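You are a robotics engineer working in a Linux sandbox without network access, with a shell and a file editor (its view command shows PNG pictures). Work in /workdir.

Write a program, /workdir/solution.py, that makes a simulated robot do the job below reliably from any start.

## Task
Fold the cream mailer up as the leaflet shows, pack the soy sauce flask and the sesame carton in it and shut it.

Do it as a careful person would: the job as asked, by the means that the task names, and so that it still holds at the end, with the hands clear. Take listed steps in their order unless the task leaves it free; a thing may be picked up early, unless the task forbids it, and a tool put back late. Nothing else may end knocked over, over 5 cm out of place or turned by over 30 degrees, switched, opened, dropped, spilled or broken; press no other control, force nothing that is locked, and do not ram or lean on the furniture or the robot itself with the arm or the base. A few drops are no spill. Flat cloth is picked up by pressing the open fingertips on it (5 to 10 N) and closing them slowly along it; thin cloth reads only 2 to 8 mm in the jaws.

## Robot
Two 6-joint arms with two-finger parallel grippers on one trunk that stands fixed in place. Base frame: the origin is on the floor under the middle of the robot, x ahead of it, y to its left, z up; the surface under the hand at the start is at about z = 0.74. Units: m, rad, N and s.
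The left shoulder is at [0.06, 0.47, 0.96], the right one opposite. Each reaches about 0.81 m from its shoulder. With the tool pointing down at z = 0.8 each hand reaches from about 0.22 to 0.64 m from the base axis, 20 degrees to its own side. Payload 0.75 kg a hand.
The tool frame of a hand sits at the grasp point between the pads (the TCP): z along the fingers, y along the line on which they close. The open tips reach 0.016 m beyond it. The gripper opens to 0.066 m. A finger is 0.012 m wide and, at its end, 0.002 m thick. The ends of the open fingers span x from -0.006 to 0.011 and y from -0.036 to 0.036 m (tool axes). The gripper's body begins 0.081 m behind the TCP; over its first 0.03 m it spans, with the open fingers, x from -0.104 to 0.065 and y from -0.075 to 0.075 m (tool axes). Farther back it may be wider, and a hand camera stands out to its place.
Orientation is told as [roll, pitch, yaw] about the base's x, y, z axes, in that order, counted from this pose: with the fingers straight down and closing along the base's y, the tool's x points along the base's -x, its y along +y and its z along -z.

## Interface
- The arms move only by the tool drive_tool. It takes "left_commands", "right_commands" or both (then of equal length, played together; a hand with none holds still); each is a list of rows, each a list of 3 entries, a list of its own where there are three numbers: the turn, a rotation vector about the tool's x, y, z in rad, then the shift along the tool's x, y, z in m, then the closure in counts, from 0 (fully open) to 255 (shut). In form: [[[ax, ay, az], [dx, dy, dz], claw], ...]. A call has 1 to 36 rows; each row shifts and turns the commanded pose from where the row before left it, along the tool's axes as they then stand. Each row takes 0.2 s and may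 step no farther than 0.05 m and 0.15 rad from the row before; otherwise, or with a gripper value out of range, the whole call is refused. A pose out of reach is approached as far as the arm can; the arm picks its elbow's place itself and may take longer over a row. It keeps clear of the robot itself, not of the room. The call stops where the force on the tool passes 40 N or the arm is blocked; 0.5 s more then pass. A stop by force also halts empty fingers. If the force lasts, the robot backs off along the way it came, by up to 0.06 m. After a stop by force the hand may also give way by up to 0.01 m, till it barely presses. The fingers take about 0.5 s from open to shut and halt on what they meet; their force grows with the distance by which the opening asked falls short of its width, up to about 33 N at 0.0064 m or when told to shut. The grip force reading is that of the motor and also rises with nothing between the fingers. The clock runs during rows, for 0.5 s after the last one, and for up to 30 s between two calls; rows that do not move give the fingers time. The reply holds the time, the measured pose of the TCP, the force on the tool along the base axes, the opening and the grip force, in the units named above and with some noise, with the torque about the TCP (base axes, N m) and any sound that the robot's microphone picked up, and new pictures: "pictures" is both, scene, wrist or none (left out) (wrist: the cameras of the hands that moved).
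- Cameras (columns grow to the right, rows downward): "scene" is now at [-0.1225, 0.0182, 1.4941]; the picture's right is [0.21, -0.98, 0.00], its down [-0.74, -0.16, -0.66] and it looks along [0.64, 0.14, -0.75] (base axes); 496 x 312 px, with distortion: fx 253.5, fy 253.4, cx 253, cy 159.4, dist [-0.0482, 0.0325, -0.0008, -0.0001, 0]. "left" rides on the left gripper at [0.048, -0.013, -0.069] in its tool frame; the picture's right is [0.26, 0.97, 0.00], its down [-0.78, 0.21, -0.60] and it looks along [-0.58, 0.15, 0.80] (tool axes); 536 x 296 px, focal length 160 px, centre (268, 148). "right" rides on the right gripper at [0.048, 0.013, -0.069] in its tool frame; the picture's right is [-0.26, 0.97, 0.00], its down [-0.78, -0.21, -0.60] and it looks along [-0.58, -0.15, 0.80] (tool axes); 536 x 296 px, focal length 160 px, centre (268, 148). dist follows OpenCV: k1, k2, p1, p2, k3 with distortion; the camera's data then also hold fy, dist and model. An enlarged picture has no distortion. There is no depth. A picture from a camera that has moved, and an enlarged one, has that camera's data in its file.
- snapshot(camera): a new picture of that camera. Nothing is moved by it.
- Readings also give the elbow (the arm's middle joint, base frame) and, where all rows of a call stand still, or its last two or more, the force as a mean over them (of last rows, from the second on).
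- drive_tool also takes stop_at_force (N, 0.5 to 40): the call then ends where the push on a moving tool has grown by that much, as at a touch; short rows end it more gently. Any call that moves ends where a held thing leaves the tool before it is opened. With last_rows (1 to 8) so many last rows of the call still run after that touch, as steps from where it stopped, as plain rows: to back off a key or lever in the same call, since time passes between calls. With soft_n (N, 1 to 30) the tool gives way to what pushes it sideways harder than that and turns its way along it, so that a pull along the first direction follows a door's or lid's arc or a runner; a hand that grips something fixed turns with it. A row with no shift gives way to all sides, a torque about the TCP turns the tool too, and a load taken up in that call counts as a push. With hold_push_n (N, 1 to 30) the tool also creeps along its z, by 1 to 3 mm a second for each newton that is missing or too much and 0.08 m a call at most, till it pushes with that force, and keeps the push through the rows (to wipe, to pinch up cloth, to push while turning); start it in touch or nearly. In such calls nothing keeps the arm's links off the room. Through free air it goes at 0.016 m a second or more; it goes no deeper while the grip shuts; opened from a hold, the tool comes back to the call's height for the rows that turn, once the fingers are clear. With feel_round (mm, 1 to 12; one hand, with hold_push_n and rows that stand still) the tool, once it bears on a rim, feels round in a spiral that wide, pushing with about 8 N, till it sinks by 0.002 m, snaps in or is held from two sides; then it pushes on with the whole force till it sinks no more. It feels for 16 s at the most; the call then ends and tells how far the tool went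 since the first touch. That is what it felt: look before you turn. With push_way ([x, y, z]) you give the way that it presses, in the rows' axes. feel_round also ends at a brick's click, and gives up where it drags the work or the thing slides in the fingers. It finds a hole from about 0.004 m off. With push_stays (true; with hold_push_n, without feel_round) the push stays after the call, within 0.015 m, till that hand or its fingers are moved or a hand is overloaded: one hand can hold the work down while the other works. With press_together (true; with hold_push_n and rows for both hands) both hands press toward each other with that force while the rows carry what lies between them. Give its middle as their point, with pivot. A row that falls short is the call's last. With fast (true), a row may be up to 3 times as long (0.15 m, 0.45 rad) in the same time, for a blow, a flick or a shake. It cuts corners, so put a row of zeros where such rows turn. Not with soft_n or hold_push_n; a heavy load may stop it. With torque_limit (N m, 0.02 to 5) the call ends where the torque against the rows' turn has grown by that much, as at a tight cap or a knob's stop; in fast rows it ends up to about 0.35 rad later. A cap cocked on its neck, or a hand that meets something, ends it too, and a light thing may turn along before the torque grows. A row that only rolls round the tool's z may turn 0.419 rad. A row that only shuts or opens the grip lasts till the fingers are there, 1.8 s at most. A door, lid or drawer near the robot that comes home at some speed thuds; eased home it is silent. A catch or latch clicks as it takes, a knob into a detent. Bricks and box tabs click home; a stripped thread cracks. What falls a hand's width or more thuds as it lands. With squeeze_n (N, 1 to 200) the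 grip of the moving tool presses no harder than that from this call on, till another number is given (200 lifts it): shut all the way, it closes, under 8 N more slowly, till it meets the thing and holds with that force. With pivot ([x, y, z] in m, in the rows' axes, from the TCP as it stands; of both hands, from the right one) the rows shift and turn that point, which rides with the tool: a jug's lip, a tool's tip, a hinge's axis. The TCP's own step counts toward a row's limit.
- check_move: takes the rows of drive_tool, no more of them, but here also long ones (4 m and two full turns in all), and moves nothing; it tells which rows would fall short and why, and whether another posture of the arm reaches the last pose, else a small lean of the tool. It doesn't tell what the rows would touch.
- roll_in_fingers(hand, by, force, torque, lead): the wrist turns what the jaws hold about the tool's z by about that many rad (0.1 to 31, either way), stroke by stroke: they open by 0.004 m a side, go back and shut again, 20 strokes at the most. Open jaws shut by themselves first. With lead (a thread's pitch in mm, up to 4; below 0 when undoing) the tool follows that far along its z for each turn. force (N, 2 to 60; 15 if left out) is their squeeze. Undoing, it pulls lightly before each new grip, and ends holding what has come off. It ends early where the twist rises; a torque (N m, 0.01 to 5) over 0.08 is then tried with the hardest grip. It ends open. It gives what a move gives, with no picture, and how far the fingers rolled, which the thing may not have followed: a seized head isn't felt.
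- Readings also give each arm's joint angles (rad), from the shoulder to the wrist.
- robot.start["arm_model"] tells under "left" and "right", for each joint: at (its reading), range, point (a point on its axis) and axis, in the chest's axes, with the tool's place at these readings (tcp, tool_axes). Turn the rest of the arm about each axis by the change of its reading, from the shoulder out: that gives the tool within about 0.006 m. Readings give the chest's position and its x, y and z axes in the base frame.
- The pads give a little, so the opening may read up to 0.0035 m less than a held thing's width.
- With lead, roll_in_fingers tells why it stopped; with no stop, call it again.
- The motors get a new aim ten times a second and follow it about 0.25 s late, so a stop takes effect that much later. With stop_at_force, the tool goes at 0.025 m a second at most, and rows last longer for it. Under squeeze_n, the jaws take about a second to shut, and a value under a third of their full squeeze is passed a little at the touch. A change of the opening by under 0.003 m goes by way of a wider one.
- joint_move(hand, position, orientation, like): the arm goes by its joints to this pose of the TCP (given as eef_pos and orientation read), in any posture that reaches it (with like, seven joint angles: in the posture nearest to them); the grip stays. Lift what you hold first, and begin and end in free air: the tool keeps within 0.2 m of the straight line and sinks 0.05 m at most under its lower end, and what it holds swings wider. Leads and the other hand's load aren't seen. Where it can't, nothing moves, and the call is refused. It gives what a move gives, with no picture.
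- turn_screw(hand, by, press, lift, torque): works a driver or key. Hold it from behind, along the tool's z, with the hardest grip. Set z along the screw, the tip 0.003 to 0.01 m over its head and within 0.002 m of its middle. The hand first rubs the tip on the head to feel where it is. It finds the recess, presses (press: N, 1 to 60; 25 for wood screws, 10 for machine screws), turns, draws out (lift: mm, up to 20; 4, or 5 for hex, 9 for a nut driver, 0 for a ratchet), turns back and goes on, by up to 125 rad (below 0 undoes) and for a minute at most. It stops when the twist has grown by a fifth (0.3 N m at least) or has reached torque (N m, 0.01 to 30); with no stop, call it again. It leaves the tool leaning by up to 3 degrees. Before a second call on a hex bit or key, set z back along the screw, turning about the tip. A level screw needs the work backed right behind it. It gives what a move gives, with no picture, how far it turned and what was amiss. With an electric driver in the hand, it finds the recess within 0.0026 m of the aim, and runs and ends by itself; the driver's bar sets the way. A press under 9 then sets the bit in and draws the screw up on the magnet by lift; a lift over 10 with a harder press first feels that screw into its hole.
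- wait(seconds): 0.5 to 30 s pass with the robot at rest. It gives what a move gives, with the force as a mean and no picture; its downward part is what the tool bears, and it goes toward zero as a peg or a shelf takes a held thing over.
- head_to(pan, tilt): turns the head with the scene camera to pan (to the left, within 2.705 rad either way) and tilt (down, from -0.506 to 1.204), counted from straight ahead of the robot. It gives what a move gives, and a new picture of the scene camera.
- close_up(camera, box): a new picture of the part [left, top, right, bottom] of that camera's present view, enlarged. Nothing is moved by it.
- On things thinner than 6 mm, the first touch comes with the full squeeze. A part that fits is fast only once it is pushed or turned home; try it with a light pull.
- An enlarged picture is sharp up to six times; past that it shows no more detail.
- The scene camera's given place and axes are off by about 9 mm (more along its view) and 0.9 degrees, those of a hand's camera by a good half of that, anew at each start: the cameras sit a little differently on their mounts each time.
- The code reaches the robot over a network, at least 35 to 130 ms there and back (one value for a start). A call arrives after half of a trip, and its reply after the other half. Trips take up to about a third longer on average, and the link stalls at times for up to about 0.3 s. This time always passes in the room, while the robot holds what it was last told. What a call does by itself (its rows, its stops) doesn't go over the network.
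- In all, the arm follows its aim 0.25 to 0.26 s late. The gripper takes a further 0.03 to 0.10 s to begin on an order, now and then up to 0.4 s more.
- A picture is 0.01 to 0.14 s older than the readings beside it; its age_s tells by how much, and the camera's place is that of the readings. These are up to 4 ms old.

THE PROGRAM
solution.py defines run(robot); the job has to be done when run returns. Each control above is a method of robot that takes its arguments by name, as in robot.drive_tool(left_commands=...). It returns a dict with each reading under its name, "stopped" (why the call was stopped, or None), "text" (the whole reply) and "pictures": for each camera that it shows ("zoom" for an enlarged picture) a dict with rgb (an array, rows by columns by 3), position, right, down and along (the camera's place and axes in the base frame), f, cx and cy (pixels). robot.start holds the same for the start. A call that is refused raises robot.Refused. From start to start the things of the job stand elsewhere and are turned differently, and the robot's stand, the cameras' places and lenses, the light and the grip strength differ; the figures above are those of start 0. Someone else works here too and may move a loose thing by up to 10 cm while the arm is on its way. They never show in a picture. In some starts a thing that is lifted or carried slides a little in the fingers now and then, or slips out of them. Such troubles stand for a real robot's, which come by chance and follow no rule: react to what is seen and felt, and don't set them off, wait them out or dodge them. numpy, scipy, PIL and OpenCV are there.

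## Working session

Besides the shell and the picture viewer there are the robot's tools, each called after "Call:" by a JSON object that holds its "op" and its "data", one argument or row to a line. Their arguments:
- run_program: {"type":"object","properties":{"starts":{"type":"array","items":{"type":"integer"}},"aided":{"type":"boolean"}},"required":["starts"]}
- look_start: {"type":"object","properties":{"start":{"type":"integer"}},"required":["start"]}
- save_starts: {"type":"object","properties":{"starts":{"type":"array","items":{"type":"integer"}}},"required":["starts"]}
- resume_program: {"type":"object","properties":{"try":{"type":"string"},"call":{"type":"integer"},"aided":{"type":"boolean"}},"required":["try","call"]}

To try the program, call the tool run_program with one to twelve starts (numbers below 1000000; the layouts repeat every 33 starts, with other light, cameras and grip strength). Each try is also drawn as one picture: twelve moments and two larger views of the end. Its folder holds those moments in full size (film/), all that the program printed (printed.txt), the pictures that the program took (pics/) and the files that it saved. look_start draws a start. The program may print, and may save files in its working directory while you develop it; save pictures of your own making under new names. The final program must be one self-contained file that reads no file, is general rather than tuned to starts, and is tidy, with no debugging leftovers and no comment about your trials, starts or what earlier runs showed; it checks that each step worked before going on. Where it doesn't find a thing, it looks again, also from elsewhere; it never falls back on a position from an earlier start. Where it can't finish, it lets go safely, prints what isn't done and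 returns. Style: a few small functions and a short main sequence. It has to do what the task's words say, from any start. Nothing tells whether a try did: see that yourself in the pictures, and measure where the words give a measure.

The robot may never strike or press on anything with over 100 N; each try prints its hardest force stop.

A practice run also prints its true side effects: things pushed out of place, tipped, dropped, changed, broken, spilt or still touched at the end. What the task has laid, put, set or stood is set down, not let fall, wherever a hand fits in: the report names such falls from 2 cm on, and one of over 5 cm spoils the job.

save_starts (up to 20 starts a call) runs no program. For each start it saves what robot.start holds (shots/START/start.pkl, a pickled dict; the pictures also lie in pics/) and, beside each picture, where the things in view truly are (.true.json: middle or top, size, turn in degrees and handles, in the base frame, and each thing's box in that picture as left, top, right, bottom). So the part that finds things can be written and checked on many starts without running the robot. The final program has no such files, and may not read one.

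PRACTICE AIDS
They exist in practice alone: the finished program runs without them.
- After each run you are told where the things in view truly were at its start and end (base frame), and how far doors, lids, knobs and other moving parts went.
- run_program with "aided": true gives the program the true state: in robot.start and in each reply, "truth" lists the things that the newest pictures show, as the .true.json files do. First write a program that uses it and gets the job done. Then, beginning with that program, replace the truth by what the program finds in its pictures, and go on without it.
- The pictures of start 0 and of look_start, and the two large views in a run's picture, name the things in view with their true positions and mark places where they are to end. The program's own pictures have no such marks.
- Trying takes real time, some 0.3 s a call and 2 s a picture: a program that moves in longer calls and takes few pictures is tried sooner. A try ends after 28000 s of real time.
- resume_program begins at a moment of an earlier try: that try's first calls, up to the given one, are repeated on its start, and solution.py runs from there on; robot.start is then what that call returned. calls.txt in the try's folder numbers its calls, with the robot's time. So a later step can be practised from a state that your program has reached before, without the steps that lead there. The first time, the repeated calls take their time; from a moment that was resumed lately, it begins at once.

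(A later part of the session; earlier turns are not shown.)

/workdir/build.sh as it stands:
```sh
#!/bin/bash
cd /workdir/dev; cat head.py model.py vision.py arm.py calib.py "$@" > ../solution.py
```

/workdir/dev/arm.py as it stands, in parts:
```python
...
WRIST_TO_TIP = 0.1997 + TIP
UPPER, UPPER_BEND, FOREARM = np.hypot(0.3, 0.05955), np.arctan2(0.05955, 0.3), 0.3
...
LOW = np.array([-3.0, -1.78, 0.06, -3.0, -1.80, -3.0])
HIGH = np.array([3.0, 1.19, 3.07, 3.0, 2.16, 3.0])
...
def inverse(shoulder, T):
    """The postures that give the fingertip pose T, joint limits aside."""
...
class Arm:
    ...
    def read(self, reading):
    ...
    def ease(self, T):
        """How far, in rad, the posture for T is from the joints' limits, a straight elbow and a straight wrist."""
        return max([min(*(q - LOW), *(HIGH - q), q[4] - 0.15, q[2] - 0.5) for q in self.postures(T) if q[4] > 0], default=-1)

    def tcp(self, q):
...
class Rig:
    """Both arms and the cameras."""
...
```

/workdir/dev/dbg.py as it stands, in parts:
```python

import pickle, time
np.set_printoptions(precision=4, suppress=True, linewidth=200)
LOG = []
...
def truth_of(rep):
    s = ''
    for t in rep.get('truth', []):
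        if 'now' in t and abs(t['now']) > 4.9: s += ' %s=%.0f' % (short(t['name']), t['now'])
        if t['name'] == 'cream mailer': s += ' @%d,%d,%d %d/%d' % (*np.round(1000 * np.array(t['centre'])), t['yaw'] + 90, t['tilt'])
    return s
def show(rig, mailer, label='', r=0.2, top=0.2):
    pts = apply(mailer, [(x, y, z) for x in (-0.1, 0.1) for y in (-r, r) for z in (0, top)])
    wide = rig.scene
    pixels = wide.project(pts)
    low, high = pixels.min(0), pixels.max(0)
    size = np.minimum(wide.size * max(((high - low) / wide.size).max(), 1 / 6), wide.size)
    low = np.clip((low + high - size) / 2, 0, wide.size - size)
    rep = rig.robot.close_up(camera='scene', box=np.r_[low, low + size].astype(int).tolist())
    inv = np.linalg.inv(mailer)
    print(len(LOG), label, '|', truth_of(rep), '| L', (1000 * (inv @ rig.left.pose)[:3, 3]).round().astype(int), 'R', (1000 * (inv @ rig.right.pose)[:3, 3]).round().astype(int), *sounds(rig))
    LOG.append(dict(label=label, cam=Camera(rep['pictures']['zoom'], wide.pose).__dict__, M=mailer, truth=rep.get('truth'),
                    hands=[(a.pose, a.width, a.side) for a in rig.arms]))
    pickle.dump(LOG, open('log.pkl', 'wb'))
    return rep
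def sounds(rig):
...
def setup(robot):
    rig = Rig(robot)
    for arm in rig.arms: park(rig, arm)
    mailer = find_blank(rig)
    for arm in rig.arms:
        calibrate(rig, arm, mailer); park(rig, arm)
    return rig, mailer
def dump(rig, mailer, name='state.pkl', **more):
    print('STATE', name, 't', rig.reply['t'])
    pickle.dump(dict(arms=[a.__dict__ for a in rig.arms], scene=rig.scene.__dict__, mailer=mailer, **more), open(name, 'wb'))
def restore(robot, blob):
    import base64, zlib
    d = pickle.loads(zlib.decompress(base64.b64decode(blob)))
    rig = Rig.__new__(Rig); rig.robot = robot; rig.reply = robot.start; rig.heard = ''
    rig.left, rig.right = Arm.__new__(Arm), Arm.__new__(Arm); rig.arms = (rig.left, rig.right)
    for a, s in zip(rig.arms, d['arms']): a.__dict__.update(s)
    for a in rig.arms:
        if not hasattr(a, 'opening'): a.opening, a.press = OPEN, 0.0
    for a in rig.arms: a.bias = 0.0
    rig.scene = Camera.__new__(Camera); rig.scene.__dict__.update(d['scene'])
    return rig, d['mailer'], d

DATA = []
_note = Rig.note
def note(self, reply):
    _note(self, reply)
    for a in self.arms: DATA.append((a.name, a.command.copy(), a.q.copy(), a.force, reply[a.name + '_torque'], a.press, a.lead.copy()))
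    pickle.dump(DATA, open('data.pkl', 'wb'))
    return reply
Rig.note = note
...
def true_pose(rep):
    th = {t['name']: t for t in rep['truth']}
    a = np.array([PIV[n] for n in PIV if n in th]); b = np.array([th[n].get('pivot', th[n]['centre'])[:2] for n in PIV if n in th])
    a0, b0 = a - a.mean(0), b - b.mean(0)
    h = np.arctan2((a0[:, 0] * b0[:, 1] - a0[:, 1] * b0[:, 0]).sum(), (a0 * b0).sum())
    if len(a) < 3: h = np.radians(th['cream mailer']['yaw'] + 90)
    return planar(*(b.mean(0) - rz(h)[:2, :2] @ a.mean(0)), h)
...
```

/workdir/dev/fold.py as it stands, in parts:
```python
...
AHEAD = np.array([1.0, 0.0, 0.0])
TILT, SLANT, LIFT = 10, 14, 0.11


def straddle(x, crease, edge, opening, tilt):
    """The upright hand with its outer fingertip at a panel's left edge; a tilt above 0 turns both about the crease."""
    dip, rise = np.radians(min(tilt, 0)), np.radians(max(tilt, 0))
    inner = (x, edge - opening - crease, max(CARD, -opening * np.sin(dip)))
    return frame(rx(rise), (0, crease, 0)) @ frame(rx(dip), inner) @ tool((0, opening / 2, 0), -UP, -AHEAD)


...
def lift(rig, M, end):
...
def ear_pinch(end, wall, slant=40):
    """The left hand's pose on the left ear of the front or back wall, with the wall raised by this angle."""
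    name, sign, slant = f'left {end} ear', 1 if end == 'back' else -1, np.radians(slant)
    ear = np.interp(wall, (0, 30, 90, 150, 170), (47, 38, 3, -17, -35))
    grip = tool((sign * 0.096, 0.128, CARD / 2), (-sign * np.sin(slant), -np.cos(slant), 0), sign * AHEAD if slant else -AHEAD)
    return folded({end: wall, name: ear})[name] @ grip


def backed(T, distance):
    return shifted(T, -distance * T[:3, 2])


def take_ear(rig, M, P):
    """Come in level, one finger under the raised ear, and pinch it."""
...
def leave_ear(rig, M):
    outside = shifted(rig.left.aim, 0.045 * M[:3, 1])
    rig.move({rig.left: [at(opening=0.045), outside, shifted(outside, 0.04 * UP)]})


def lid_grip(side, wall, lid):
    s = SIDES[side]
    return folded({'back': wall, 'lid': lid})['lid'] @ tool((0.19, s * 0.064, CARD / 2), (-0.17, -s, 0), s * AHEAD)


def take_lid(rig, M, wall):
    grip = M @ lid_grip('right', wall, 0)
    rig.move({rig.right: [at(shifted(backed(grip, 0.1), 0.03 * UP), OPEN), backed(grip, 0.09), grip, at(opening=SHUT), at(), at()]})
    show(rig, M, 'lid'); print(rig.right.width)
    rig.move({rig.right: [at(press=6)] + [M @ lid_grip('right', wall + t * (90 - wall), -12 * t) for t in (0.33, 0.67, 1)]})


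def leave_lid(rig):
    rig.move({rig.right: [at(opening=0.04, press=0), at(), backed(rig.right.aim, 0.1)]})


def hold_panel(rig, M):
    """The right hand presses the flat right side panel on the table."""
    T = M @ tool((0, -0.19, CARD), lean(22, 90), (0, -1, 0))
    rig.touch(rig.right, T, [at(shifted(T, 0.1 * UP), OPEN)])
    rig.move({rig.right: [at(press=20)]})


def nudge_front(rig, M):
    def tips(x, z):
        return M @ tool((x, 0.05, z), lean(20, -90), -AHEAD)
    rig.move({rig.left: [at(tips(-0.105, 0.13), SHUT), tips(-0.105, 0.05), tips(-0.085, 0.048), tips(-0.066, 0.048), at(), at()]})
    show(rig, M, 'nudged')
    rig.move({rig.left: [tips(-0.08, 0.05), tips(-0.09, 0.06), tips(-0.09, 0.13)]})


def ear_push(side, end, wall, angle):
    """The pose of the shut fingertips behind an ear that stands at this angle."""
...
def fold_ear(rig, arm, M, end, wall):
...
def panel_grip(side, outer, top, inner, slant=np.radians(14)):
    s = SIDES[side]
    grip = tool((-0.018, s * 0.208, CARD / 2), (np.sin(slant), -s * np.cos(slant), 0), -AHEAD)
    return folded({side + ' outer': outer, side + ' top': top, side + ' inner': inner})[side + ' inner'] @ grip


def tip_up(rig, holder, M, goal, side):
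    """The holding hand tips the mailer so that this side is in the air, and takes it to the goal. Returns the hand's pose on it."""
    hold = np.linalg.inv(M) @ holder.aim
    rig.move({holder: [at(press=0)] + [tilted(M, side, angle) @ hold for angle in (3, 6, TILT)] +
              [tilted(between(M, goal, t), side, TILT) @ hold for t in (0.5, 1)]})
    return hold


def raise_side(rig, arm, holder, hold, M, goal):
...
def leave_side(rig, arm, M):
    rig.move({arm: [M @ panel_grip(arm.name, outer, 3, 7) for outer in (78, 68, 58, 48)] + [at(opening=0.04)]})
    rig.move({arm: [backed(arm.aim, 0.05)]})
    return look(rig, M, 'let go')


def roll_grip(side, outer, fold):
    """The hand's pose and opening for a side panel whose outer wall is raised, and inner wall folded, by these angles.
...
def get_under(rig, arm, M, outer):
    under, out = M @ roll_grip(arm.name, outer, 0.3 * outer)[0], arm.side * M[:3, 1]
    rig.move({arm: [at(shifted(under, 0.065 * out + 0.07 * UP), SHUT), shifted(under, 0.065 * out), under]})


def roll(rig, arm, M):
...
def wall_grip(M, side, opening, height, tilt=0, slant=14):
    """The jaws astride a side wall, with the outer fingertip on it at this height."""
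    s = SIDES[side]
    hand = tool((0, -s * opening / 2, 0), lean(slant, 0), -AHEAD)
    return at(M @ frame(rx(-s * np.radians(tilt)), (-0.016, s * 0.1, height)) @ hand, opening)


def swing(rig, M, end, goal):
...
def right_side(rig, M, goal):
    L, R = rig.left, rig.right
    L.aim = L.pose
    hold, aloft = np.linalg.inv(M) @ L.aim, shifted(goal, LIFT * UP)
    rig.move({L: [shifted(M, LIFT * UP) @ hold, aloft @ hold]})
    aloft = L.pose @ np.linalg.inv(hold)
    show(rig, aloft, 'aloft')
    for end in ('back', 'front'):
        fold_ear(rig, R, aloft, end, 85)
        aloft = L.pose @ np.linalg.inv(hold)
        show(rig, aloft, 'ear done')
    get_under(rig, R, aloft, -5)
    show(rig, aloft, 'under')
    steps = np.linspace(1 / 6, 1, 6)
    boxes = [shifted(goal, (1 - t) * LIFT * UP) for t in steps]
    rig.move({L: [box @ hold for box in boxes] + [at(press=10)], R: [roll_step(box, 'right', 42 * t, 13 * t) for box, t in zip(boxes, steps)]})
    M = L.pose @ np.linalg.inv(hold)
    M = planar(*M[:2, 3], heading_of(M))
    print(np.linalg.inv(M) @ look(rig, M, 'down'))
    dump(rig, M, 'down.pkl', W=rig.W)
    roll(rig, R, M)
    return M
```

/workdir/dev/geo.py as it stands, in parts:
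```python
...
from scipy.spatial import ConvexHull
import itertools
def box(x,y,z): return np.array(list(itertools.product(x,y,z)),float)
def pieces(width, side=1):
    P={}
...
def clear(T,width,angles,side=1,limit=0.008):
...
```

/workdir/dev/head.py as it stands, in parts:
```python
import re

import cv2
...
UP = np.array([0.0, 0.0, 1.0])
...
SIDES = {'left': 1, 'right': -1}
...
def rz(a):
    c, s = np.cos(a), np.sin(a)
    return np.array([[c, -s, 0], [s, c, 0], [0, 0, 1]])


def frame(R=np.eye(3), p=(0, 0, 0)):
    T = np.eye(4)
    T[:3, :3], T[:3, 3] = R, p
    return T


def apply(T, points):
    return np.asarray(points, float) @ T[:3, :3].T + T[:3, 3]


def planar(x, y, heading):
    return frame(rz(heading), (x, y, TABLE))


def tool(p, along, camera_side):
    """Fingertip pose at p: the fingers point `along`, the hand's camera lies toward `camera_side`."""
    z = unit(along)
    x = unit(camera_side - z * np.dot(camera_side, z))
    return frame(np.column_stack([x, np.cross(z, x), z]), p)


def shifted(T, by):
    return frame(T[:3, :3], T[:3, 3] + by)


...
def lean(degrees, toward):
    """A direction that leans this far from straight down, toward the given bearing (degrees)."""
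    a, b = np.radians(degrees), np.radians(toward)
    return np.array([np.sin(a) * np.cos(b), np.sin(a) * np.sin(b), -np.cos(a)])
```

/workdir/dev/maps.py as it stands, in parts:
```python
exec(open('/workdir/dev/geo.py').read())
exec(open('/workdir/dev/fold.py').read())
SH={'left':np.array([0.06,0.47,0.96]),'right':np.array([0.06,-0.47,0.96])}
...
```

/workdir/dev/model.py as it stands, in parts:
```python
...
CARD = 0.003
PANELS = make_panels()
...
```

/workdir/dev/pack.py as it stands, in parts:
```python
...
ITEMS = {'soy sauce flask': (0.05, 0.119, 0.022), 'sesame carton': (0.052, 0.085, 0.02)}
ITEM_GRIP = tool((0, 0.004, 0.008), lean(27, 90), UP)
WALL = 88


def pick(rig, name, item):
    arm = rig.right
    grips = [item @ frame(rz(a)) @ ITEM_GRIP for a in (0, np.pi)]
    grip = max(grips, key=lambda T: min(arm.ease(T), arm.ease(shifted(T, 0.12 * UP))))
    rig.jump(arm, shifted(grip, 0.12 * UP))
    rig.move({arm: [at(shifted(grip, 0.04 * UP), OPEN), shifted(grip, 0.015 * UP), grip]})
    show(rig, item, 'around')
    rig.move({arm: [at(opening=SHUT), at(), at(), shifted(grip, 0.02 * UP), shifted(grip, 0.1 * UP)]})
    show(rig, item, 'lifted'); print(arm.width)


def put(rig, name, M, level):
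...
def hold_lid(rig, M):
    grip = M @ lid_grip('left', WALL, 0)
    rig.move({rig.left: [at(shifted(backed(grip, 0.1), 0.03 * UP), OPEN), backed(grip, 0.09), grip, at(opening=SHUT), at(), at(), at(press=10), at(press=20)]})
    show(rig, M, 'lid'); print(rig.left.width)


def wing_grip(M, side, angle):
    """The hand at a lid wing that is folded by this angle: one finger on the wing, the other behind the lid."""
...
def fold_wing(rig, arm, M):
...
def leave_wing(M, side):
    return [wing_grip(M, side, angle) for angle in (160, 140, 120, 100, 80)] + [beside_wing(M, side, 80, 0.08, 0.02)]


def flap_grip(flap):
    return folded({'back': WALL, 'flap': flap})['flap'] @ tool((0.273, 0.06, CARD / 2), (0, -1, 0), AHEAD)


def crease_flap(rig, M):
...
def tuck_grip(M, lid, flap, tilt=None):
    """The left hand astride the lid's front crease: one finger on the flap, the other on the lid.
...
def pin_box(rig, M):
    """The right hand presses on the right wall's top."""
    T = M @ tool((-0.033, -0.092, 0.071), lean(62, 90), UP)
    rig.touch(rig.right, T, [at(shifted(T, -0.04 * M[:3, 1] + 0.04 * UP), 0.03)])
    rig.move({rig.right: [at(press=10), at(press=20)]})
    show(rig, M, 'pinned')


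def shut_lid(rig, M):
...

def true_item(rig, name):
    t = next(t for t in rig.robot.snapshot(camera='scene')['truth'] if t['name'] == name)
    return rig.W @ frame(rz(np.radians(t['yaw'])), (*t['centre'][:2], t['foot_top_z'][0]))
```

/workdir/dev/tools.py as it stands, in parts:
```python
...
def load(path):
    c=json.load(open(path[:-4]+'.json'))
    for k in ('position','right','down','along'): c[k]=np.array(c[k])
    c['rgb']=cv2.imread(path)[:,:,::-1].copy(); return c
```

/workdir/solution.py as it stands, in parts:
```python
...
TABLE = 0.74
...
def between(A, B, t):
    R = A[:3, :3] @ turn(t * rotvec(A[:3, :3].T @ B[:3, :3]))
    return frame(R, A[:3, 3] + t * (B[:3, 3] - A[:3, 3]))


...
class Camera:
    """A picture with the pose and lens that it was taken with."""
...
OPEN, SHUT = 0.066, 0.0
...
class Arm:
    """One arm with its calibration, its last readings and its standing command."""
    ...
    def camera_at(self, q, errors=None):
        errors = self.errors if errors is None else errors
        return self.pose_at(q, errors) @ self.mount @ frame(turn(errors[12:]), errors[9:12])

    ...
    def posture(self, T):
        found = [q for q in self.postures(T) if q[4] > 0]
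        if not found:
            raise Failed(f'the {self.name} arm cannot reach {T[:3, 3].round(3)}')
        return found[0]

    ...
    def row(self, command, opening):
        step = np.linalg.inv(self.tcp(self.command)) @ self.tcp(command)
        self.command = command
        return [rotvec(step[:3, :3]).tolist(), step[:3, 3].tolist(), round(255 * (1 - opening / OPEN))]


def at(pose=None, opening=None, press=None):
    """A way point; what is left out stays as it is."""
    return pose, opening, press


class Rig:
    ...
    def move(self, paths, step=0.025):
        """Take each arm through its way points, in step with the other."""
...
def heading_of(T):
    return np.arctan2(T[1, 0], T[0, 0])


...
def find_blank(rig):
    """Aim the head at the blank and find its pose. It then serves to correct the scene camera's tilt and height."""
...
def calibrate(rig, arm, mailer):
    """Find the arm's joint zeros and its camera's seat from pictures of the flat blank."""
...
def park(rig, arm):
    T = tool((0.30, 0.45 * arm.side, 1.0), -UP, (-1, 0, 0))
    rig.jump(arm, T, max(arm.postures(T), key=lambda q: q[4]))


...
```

```bash
cd /workdir; python3 - <<'E'
import re
s=open('dev/arm.py').read()
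s=s.replace('''        """How far, in rad, the posture for T is from the joints' limits, a straight elbow and a straight wrist."""
        return max([min(*(q - LOW), *(HIGH - q), q[4] - 0.15, q[2] - 0.5) for q in self.postures(T) if q[4] > 0], default=-1)
''','''        """How far T is from the end of the arm's reach (in dm), and from the joints' limits and a straight wrist (in rad)."""
        reach = 10 * (UPPER + FOREARM - 0.005 - np.linalg.norm(T[:3, 3] - T[:3, 2] * WRIST_TO_TIP - self.shoulder - self.errors[6:9]))
        postures = [q - self.errors[:6] for q in inverse(self.shoulder + self.errors[6:9], T)[:1]]
        return min([reach] + [min(*(q - LOW), *(HIGH - q), q[4] - 0.15) for q in postures])
''')
open('dev/arm.py','w').write(s)
E
cat > dev/plan.py <<'E'

# ---------------------------------------------------------------- where to work

class Room:
    """What bounds the free part of the table: its near edge and the board with the goods."""

    def __init__(self, blank, clutter):
        self.edge = apply(blank, [(*p, 0) for p in PANELS['front'][3]])[:, 0].min()
        self.clutter = clutter

    def clearance(self, M, near, right):
        """The room, in m, around the mailer while it reaches that far to the front and to the right."""
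        x, y, _ = apply(np.linalg.inv(M), self.clutter).T
        return min(np.maximum(np.abs(x) - 0.062, -right - y).min(), apply(M, (-near, 0, 0))[0] - self.edge + 0.01)


def choose_place(wish, needs, clearance):
    """The mailer's pose nearest the wish at which the arms reach all the needed poses with ease, and which is clear."""
    def cost(x):
        M = planar(*x)
        ease = min(arm.ease(M @ T) for arm, T in needs)
        return np.linalg.norm((x - wish) * (1, 1, 0.15)) + max(0.2 - ease, 0) ** 2 * 4 + max(0.015 - clearance(M), 0) ** 2 * 150

    best = np.array(wish)
    for step in (0.03, 0.015, 0.008, 0.004):
        best = min((best + step * np.multiply(d, (1, 1, 5)) for d in itertools.product((0, -1, 1), repeat=3)), key=cost)
    print('place', best[:2].round(3), np.degrees(best[2]).round(), *[round(min([a.ease(planar(*best) @ T) for a, T in needs if a.name == s] + [9]), 2) for s in SIDES], round(clearance(planar(*best)), 3))  # dbg
    return planar(*best)


def swing_needs(arm, end, walls):
    return [(arm, ear_pinch(end, wall)) for wall in walls]


def take_needs(arm, end):
    return [(arm, shifted(ear_pinch(end, 0), (0, 0.045, z))) for z in (0, 0.05)] + swing_needs(arm, end, (0, 30, 60))


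def side_needs(arm, height):
    ears = [shifted(ear_push(arm.name, end, 80, angle), height * UP) for end in ('back', 'front') for angle in (-28, 70, 155)]
    rolls = [roll_grip(arm.name, *angles)[0] for angles in ((34, 14), (91, 50), (89, 145))]
    return [(arm, T) for T in ears + rolls + [wall_grip(np.eye(4), arm.name, 0.04, 0.02)[0]]]


def plan_places(rig, room):
    """Where the mailer is to be for raising the front wall, for the left side, and for all the rest."""
    L, R, I = *rig.arms, np.eye(4)
    front = swing_needs(L, 'back', (90, 165)) + take_needs(L, 'front') + [(L, straddle(-0.09, 0.095, 0.1494, 0.05, tilt)) for tilt in (0, 54)]
    left = (swing_needs(L, 'front', (90, 165)) + side_needs(L, 0) + [(L, panel_grip('left', outer, 0, 20)) for outer in (10, 90)] +
            [(R, lid_grip('right', wall, -12)) for wall in (76, 104)] + [(R, PANEL_HOLD)])
    rest = (side_needs(R, LIFT) + [(R, shifted(ITEM_GRIP, (-0.015, 0, z))) for z in (0.014, 0.1)] + [(R, BOX_PIN)] +
            [(arm, wing_grip(I, arm.name, angle)[0]) for arm in rig.arms for angle in (-35, 175)] +
            [(L, flap_grip(angle)) for angle in (0, 130)] + [(L, tuck_grip(I, *angles)[0]) for angles in ((-4, 45), (51, 112), (92, 90, -5))])
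    return (choose_place((0.43, 0.18, -0.26), front, lambda M: room.clearance(M, 0.125, 0.24)),
            choose_place((0.39, 0.18, -0.21), left, lambda M: room.clearance(M, 0.07, 0.24)),
            choose_place((0.355, 0.115, 0.23), rest, lambda M: room.clearance(M, 0.06, 0.11)))
E
python3 - <<'E'
s=open('/workdir/dev/fold.py').read()
s=s.replace('''TILT, SLANT, LIFT = 10, 14, 0.11
''','''TILT, SLANT, LIFT = 10, 14, 0.11
PANEL_HOLD = tool((0, -0.19, CARD), lean(22, 90), (0, -1, 0))
''').replace("T = M @ tool((0, -0.19, CARD), lean(22, 90), (0, -1, 0))","T = M @ PANEL_HOLD")
open('/workdir/dev/fold.py','w').write(s)
s=open('/workdir/dev/pack.py').read()
s=s.replace('''WALL = 88
''','''BOX_PIN = tool((-0.033, -0.092, 0.071), lean(62, 90), UP)
WALL = 88
''').replace("T = M @ tool((-0.033, -0.092, 0.071), lean(62, 90), UP)","T = M @ BOX_PIN")
open('/workdir/dev/pack.py','w').write(s)
s=open('/workdir/dev/head.py').read()
s=s.replace('import re\n','import itertools\nimport re\n',1)
open('/workdir/dev/head.py','w').write(s)
E
cat > /tmp/m.py <<'E'
import pickle,time,os
os.chdir('/workdir/dev')
for f in 'head model vision arm calib fold pack plan'.split(): exec(open(f+'.py').read())
LAY=pickle.load(open('/workdir/dev/layouts.pkl','rb'))
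for n,l in LAY.items():
    st=pickle.load(open(f'/workdir/shots/{n}/start.pkl','rb'))
    rig=Rig(type('R',(),{'start':st}))
    m=l['cream mailer']; M=planar(*m['centre'][:2],np.radians(m['yaw']+90))
    f,c=l['soy sauce flask'],l['sesame carton']
    B=planar(*(np.add(f['centre'],c['centre'])/2)[:2],np.radians(f['yaw']-3))
    g=np.linspace(-0.085,0.085,12); cl=apply(B,[(x,y,0) for x in g for y in g])
    t=time.time(); print(n, 'take ease %.2f'%min(a.ease(M@T) for a,T in take_needs(rig.left,'back')))
    plan_places(rig,Room(M,cl))
    for it in (f,c):
        item=frame(rz(np.radians(it['yaw'])),(*it['centre'][:2],0.748))
        print('   item',[[round(rig.right.ease(shifted(item@frame(rz(a))@ITEM_GRIP,z*UP)),2) for z in (0,0.1)] for a in (0,np.pi)],end='')
    print(' %.1fs'%(time.time()-t))
E
python3 /tmp/m.py
```

```text
0 take ease 0.22
place [0.43 0.18] -15.0 0.34 9 0.027
place [0.39 0.18] -12.0 0.22 0.2 0.024
place [0.351 0.104] 12.0 0.4 0.18 0.076
   item [[np.float64(0.36), np.float64(0.57)], [np.float64(0.31), np.float64(0.48)]]   item [[np.float64(0.46), np.float64(0.66)], [np.float64(0.05), np.float64(0.08)]] 0.8s
1 take ease 0.08
place [0.43 0.18] -15.0 0.34 9 0.084
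place [0.39 0.18] -12.0 0.22 0.2 0.097
place [0.351 0.104] 12.0 0.4 0.18 0.067
   item [[np.float64(0.49), np.float64(0.63)], [np.float64(-0.0), np.float64(0.22)]]   item [[np.float64(0.51), np.float64(0.64)], [np.float64(-0.04), np.float64(0.18)]] 0.8s
2 take ease 0.28
place [0.43 0.18] -15.0 0.34 9 0.068
place [0.39 0.18] -12.0 0.22 0.2 0.07
place [0.351 0.104] 12.0 0.4 0.18 0.086
   item [[np.float64(0.45), np.float64(0.61)], [np.float64(0.05), np.float64(0.28)]]   item [[np.float64(0.38), np.float64(0.56)], [np.float64(0.27), np.float64(0.48)]] 0.8s
3 take ease 0.16
place [0.43 0.18] -15.0 0.34 9 0.155
place [0.39 0.18] -12.0 0.22 0.2 0.152
place [0.351 0.104] 12.0 0.4 0.18 0.143
   item [[np.float64(0.61), np.float64(0.73)], [np.float64(0.04), np.float64(0.17)]]   item [[np.float64(0.57), np.float64(0.73)], [np.float64(0.16), np.float64(0.37)]] 0.8s
4 take ease 0.26
place [0.43 0.18] -15.0 0.34 9 0.055
place [0.39 0.18] -12.0 0.22 0.2 0.066
place [0.351 0.104] 12.0 0.4 0.18 0.077
   item [[np.float64(0.38), np.float64(0.55)], [np.float64(0.47), np.float64(0.65)]]   item [[np.float64(0.55), np.float64(0.76)], [np.float64(0.57), np.float64(0.79)]] 0.8s
5 take ease 0.26
place [0.415 0.188] -25.0 0.24 9 0.012
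place [0.375 0.191] -16.0 0.21 0.19 0.013
place [0.351 0.104] 12.0 0.4 0.18 0.027
   item [[np.float64(0.32), np.float64(0.49)], [np.float64(0.2), np.float64(0.35)]]   item [[np.float64(0.53), np.float64(0.73)], [np.float64(0.48), np.float64(0.67)]] 0.4s
6 take ease 0.37
place [0.43 0.18] -15.0 0.34 9 0.024
place [0.39 0.18] -12.0 0.22 0.2 0.012
place [0.351 0.104] 12.0 0.4 0.18 0.039
   item [[np.float64(0.56), np.float64(0.77)], [np.float64(0.42), np.float64(0.6)]]   item [[np.float64(0.57), np.float64(0.81)], [np.float64(0.62), np.float64(0.84)]] 0.4s
7 take ease 0.01
place [0.43 0.18] -15.0 0.34 9 0.126
place [0.39 0.18] -12.0 0.22 0.2 0.119
place [0.351 0.104] 12.0 0.4 0.18 0.129
   item [[np.float64(0.65), np.float64(0.89)], [np.float64(0.62), np.float64(0.84)]]   item [[np.float64(0.62), np.float64(0.86)], [np.float64(0.61), np.float64(0.85)]] 0.4s
8 take ease 0.17
place [0.43 0.18] -15.0 0.34 9 0.121
place [0.39 0.18] -12.0 0.22 0.2 0.134
place [0.351 0.104] 12.0 0.4 0.18 0.105
   item [[np.float64(0.27), np.float64(0.49)], [np.float64(0.54), np.float64(0.74)]]   item [[np.float64(0.34), np.float64(0.55)], [np.float64(0.39), np.float64(0.57)]] 0.5s
9 take ease 0.12
place [0.437 0.18 ] -16.0 0.3 9 0.01
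place [0.39 0.18] -12.0 0.22 0.2 0.015
place [0.377 0.089] 10.0 0.28 0.18 0.011
   item [[np.float64(-0.43), np.float64(-0.49)], [np.float64(0.0), np.float64(0.02)]]   item [[np.float64(0.11), np.float64(0.18)], [np.float64(0.4), np.float64(0.57)]] 0.5s
10 take ease 0.20
place [0.43 0.18] -15.0 0.34 9 0.043
place [0.39 0.18] -12.0 0.22 0.2 0.052
place [0.351 0.104] 12.0 0.4 0.18 0.074
   item [[np.float64(0.4), np.float64(0.58)], [np.float64(0.51), np.float64(0.71)]]   item [[np.float64(0.56), np.float64(0.78)], [np.float64(0.51), np.float64(0.73)]] 0.6s
11 take ease 0.26
place [0.43 0.18] -15.0 0.34 9 0.112
place [0.39 0.18] -12.0 0.22 0.2 0.107
place [0.351 0.104] 12.0 0.4 0.18 0.108
   item [[np.float64(0.62), np.float64(0.77)], [np.float64(0.16), np.float64(0.35)]]   item [[np.float64(0.55), np.float64(0.76)], [np.float64(0.33), np.float64(0.56)]] 0.5s
12 take ease 0.27
place [0.43 0.18] -15.0 0.34 9 0.104
place [0.39 0.18] -12.0 0.22 0.2 0.102
place [0.351 0.104] 12.0 0.4 0.18 0.151
   item [[np.float64(0.49), np.float64(0.68)], [np.float64(0.54), np.float64(0.76)]]   item [[np.float64(0.62), np.float64(0.83)], [np.float64(0.34), np.float64(0.57)]] 0.5s
13 take ease -0.25
place [0.43 0.18] -15.0 0.34 9 0.079
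place [0.39 0.18] -12.0 0.22 0.2 0.074
place [0.351 0.104] 12.0 0.4 0.18 0.109
   item [[np.float64(0.26), np.float64(0.48)], [np.float64(0.48), np.float64(0.67)]]   item [[np.float64(0.34), np.float64(0.56)], [np.float64(0.32), np.float64(0.48)]] 0.5s
14 take ease 0.08
place [0.43 0.18] -15.0 0.34 9 0.115
place [0.39 0.18] -12.0 0.22 0.2 0.106
place [0.351 0.104] 12.0 0.4 0.18 0.147
   item [[np.float64(0.25), np.float64(0.47)], [np.float64(0.54), np.float64(0.73)]]   item [[np.float64(0.32), np.float64(0.54)], [np.float64(0.4), np.float64(0.57)]] 0.5s
15 take ease 0.34
place [0.43 0.18] -15.0 0.34 9 0.101
place [0.39 0.18] -12.0 0.22 0.2 0.095
place [0.351 0.104] 12.0 0.4 0.18 0.139
   item [[np.float64(0.43), np.float64(0.61)], [np.float64(0.24), np.float64(0.45)]]   item [[np.float64(0.31), np.float64(0.47)], [np.float64(0.47), np.float64(0.68)]] 0.4s
16 take ease 0.21
place [0.43 0.18] -15.0 0.34 9 0.104
place [0.39 0.18] -12.0 0.22 0.2 0.098
place [0.351 0.104] 12.0 0.4 0.18 0.093
   item [[np.float64(0.46), np.float64(0.65)], [np.float64(0.35), np.float64(0.57)]]   item [[np.float64(0.56), np.float64(0.72)], [np.float64(0.16), np.float64(0.36)]] 0.5s
17 take ease 0.28
place [0.43 0.18] -15.0 0.34 9 0.113
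place [0.39 0.18] -12.0 0.22 0.2 0.125
place [0.351 0.104] 12.0 0.4 0.18 0.096
   item [[np.float64(0.64), np.float64(0.79)], [np.float64(0.17), np.float64(0.37)]]   item [[np.float64(0.56), np.float64(0.77)], [np.float64(0.34), np.float64(0.57)]] 0.5s
18 take ease 0.03
place [0.463 0.237] -17.0 0.21 9 0.013
place [0.333 0.237] -16.0 0.09 0.09 0.002
place [0.321 0.13 ] 7.0 0.44 0.16 0.009
   item [[np.float64(-0.01), np.float64(-0.07)], [np.float64(0.33), np.float64(0.54)]]   item [[np.float64(0.12), np.float64(0.22)], [np.float64(0.1), np.float64(0.35)]] 0.5s
19 take ease 0.20
place [0.43 0.18] -15.0 0.34 9 0.04
place [0.39 0.18] -12.0 0.22 0.2 0.033
place [0.351 0.104] 12.0 0.4 0.18 0.102
   item [[np.float64(0.43), np.float64(0.57)], [np.float64(-0.1), np.float64(0.1)]]   item [[np.float64(0.4), np.float64(0.57)], [np.float64(0.11), np.float64(0.33)]] 0.5s
```

```bash
cd /workdir; cat > dev/main.py <<'E'


def carry(rig, M):
    """Turn the flat blank by its raised ear to where that ear can be taken for folding."""
    arm = rig.left
    goal = choose_place((*M[:2, 3] - (0.005, 0), heading_of(M)), take_needs(arm, 'back'), lambda N: rig.room.clearance(N, 0.1, 0.24))
    take_ear(rig, M, M @ ear_pinch('back', 0, 0))
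    rig.move({arm: [between(M, goal, t) @ ear_pinch('back', 0, 0) for t in np.linspace(0.2, 1, 5)]})
    leave_ear(rig, goal)
    return look(rig, goal, 'carried')


def end_walls(rig, M, first, second):
    L = rig.left
    rig.jump(L, shifted(M @ straddle(0.09, 0.095, 0.155, OPEN, 0), 0.1 * UP))
    M = lift(rig, look(rig, M, 'over'), 'back')
    if min(arm.ease(M @ T) for arm, T in take_needs(L, 'back')) < 0.05:
        M = carry(rig, M)
    M = swing(rig, M, 'back', first)
    rig.move({L: [shifted(M @ straddle(-0.06, 0.095, 0.245, OPEN, 0), 0.1 * UP)]})
    M = lift(rig, M, 'front')
    return swing(rig, M, 'front', second)


def left_side(rig, M):
    L, R = rig.arms
    hold_panel(rig, M)
    M = look(rig, M, 'held')
    for end, wall in (('back', 76), ('front', 78)):
        fold_ear(rig, L, M, end, wall)
        M = look(rig, M, 'ear done')
    rig.move({R: [at(press=0), shifted(R.aim, 0.05 * UP), shifted(R.aim, 0.12 * UP)]})
    take_lid(rig, M, 74)
    M = look(rig, M, 'held')
    hold = tip_up(rig, R, M, M, 'left')
    raise_side(rig, L, R, hold, M, M)
    rig.move({R: [M @ lid_grip('right', w, -12) for w in (97, 104)] + [at()] * 6})
    show(rig, M, 'back nudged')
    rig.move({R: [at(M @ lid_grip('right', 92, -4), press=0)]})
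    leave_lid(rig)
    M = leave_side(rig, L, M)
    hold_panel(rig, M)
    M = look(rig, M, 'held')
    nudge_front(rig, M)
    M = look(rig, M, 'released')
    get_under(rig, L, M, 30)
    roll(rig, L, M)
    rig.move({R: [at(press=0), shifted(R.aim, 0.04 * UP), shifted(R.aim, (0, -0.1, 0.2))]})
    return look(rig, M, 'left done')


def close(rig, M):
    L, R = rig.arms
    hold_lid(rig, M)
    M = look(rig, M, 'held')
    fold_wing(rig, R, M)
    rig.move({L: [at(press=0), at(opening=0.04), at(), backed(L.aim, 0.11)], R: [at(press=10), at(press=20)]})
    M = look(rig, M, 'held')
    crease_flap(rig, M)
    M = look(rig, M, 'flap')
    fold_wing(rig, L, M)
    rig.move({arm: [at(press=0)] + leave_wing(M, arm.name) for arm in rig.arms})
    M = look(rig, M, 'wings')
    pin_box(rig, M)
    M = look(rig, M, 'pinned')
    shut_lid(rig, M)
    return look(rig, M, 'shut')


def job(robot):
    rig, M = setup(robot)
    rig.room = Room(M, true_clutter(rig))
    places = plan_places(rig, rig.room)
    M = end_walls(rig, M, *places[:2])
    M = left_side(rig, M)
    M = right_side(rig, M, places[2])
    rig.move({a: [at(opening=0.03, press=0), at(), backed(a.aim, 0.075), shifted(a.aim, (-0.02, 0.2 * a.side, 0.13))] for a in rig.arms})
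    M = look(rig, M, 'open')
    for name, level in zip(ITEMS, (0.014, 0.032)):
        pick(rig, name, true_item(rig, name))
        put(rig, name, M, level)
        M = look(rig, M, 'packed')
    M = close(rig, M)
    for arm in rig.arms:
        park(rig, arm)
    look(rig, M, 'end')


def run(robot):
    try:
        job(robot)
    except Exception as e:
        import traceback
        traceback.print_exc(file=sys.stdout)
E
python3 - <<'E'
s=open('/workdir/dev/dbg.py').read()
s=s.replace('import pickle, time','import pickle, sys, time')
s=s.replace('''    mailer = find_blank(rig)
    for arm in rig.arms:
        calibrate(rig, arm, mailer); park(rig, arm)
    return rig, mailer
''','''    mailer = find_blank(rig)
    rig.W = mailer @ np.linalg.inv(true_pose(show(rig, mailer, 'start', r=0.25)))
    for arm in rig.arms:
        calibrate(rig, arm, mailer); park(rig, arm)
        show(rig, mailer, 'calibrated', r=0.25)
    return rig, mailer
def keep(rig, label, rep, name, pose):
    LOG.append(dict(label=label, cam=Camera(rep['pictures'][name], pose).__dict__, M=None, truth=rep.get('truth'), W=rig.W, hands=[(a.pose, a.width, a.side) for a in rig.arms]))
    print(len(LOG) - 1, label, '|', *['%s %s %s/%s' % (t['name'], t['centre'], t['yaw'], t['tilt']) for t in rep['truth'] if t['name'] in ITEMS])
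def true_clutter(rig):
    rep = rig.robot.snapshot(camera='scene')
    keep(rig, 'wide', rep, 'scene', rig.scene.pose)
    f, c = ([t for t in rep['truth'] if t['name'] == name][0] for name in ITEMS)
    B = rig.W @ planar(*(np.add(f['centre'], c['centre']) / 2)[:2], np.radians(f['yaw'] - 3))
    g = np.linspace(-0.085, 0.085, 12)
    return apply(B, [(x, y, 0) for x in g for y in g])
def true_item(rig, name):
    rep = rig.robot.snapshot(camera='scene')
    keep(rig, 'wide', rep, 'scene', rig.scene.pose)
    t = next(t for t in rep['truth'] if t['name'] == name)
    return rig.W @ frame(rz(np.radians(t['yaw'])), (*t['centre'][:2], t['foot_top_z'][0]))
def wrist(rig, arm, label):
    rep = rig.robot.snapshot(camera=arm.name)
    keep(rig, label, rep, arm.name, arm.camera_at(arm.q))
''')
s=s.replace("M=mailer, truth=rep.get('truth'),","M=mailer, truth=rep.get('truth'), W=getattr(rig, 'W', None), t=rig.reply['t'],")
s=s.replace("print(len(LOG), label, '|', truth_of(rep)","print(len(LOG), label, '| %.0fs' % rig.reply['t'], truth_of(rep)")
s=s.replace("    pickle.dump(LOG, open('log.pkl', 'wb'))\n","")
s=s.replace("    pickle.dump(DATA, open('data.pkl', 'wb'))\n","")
s+='''
def save():
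    pickle.dump(LOG, open('log.pkl', 'wb'))
    pickle.dump(DATA, open('data.pkl', 'wb'))
'''
open('/workdir/dev/dbg.py','w').write(s)
s=open('/workdir/dev/pack.py').read()
s=s[:s.index('\n\ndef true_item')]
s=s.replace('''    rig.jump(arm, shifted(grip, 0.12 * UP))
''','''    rig.jump(arm, shifted(grip, 0.12 * UP))
    wrist(rig, arm, 'hover')
''').replace('''    show(rig, item, 'lifted'); print(arm.width)
''','''    wrist(rig, arm, 'lifted'); print(arm.width)
''').replace("show(rig, item, 'around')","wrist(rig, arm, 'around')")
open('/workdir/dev/pack.py','w').write(s)
s=open('/workdir/dev/fold.py').read()
s=s.replace('''    print(np.linalg.inv(M) @ look(rig, M, 'down'))
    dump(rig, M, 'down.pkl', W=rig.W)
''','''    print((np.linalg.inv(M) @ look(rig, M, 'down'))[:2, 3])
''')
open('/workdir/dev/fold.py','w').write(s)
s=open('/workdir/dev/main.py').read()
s+="    save()\n"
open('/workdir/dev/main.py','w').write(s)
E
cat > dev/dry.py <<'E'
"offline dry run of solution.py on seen layouts: kinematics only.  python3 dev/dry.py [-v] layouts..."
import sys,pickle,json,glob,itertools
import numpy as np
src=open('/workdir/solution.py').read()
exec(src)
args=sys.argv[1:]; V=bool(args and args[0]=='-v' and args.pop(0))
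LAY=pickle.load(open('/workdir/dev/layouts.pkl','rb'))
_t=Arm.target
def target(self,T,o,p):
    last=self.posture(self.aim); r=_t(self,T,o,p); q=self.posture(T)
    if np.abs(q-last).max()>0.45: print('!! fast joint after',TAG[0],self.name,np.degrees(q).round())
    TRACE.append((self.name,T,o,q,TAG[0])); return r
Arm.target=target
def play(self,rows,**kw):
    self.heard='click'; n=max(len(r) for r in rows.values()); CLOCK[0]+=0.2*n+0.6*np.ceil(n/36)
    for a in rows:
        for t in rows[a]:
            r=a.row(*t)
            if np.linalg.norm(r[0])>0.15 or np.linalg.norm(r[1])>0.05: print('!! long row',TAG[0],a.name,np.linalg.norm(r[0]),np.linalg.norm(r[1]))
        a.q=a.posture(a.aim); a.width=a.opening+0.003
Rig.play=play
def jump(self,arm,T,posture=None):
    arm.q=arm.posture(T) if posture is None else posture; arm.command=arm.q; arm.aim=T; CLOCK[0]+=2.5
Rig.jump=jump
class Fake:
    def wait(self,seconds): CLOCK[0]+=seconds
def show(rig,M,label='',**k):
    TAG[0]=label
    if V: print('  %.0fs'%CLOCK[0],label,*[np.degrees(a.q).round().astype(int) for a in rig.arms])
def look(rig,M,label='',**k):
    show(rig,M,label); rig.angles={n:80 for n in PANELS}; return M
def wrist(*a): pass
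def setup(robot):
    rig=Rig(robot)
    for arm in rig.arms: park(rig,arm)
    m=l['cream mailer']; return rig,planar(*m['centre'][:2],np.radians(m['yaw']+90))
def true_clutter(rig):
    f,c=l['soy sauce flask'],l['sesame carton']
    B=planar(*(np.add(f['centre'],c['centre'])/2)[:2],np.radians(f['yaw']-3))
    g=np.linspace(-0.085,0.085,12); return apply(B,[(x,y,0) for x in g for y in g])
def true_item(rig,n): return frame(rz(np.radians(l[n]['yaw'])),(*l[n]['centre'][:2],0.748))
corners=np.array(list(itertools.product((-0.028,0.028),(-0.075,0.075),(-0.097,-0.125)))+list(itertools.product((-0.104,),(-0.024,0.024),(-0.1,-0.15)))+list(itertools.product((0.065,),(-0.03,0.03),(-0.083,-0.115)))+list(itertools.product((-0.035,0.035),(-0.035,0.035),(-0.24,))))
_print=print
for n in (map(int,args) if args else LAY):
    l=LAY[n]; TRACE=[]; CLOCK=[0.0]; TAG=['']
    r=Fake(); r.start=pickle.load(open(f'/workdir/shots/{n}/start.pkl','rb'))
    _print('== layout',n)
    print=lambda *a,**k: _print(*a,**k) if V or str(a[0]).startswith('!!') else None
    try: job(r)
    except Exception as e:
        import traceback; _print('   FAILED after',TAG[0],repr(e),[f.name for f in traceback.extract_tb(e.__traceback__)][1:])
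    seen=set()
    for nm,T,o,q,tag in TRACE:
        P=apply(T,corners)
        if P[:,2].min()<TABLE+0.004 and (tag,nm,'t') not in seen: seen.add((tag,nm,'t')); print('!! table after',tag,nm,round(P[:,2].min()-TABLE,3))
        if ((P[:,0]<0.19)&(P[:,2]<0.845)).any() and (tag,nm,'p') not in seen: seen.add((tag,nm,'p')); print('!! platform after',tag,nm)
        for it in ITEMS:
            d=apply(np.linalg.inv(true_item(0,it)),np.r_[P,T[None,:3,3]])
            if nm=='right' and tag not in('open','packed') and ((np.abs(d[:,:2])<np.array(ITEMS[it][:2])/2+0.02).all(1)&(d[:,2]<0.035)).any() and (tag,it) not in seen: seen.add((tag,it)); print('!! near',it,'after',tag)
    _print('   time %.0f'%CLOCK[0])
E
./build.sh fold.py pack.py plan.py dbg.py main.py; python3 dev/dry.py
```

```text
== layout 0
!! near soy sauce flask after wings
!! near soy sauce flask after let go
   time 371
== layout 1
   time 375
== layout 2
   time 373
== layout 3
   time 374
== layout 4
   time 372
== layout 5
!! near soy sauce flask after wings
!! near sesame carton after wings
!! near soy sauce flask after let go
!! near sesame carton after let go
   time 383
== layout 6
!! near soy sauce flask after down
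!! near soy sauce flask after wings
!! near soy sauce flask after let go
   time 377
== layout 7
   time 390
== layout 8
   time 378
== layout 9
   FAILED after open Failed('the right arm cannot reach [ 0.618 -0.218  0.876]') ['job', 'pick', 'jump', 'posture']
   time 249
== layout 10
   time 376
== layout 11
   time 373
== layout 12
   time 375
== layout 13
!! near soy sauce flask after let go
   time 384
== layout 14
   time 378
== layout 15
!! platform after pinched left
   time 378
== layout 16
   time 378
== layout 17
   time 373
== layout 18
!! fast joint after down right [ 61.  36. 101.  85.  11. -22.]
!! fast joint after down right [62. 37. 96. 27. 13. 35.]
!! near sesame carton after wings
!! near sesame carton after let go
   time 384
== layout 19
!! near sesame carton after wings
!! near sesame carton after let go
   time 375
```

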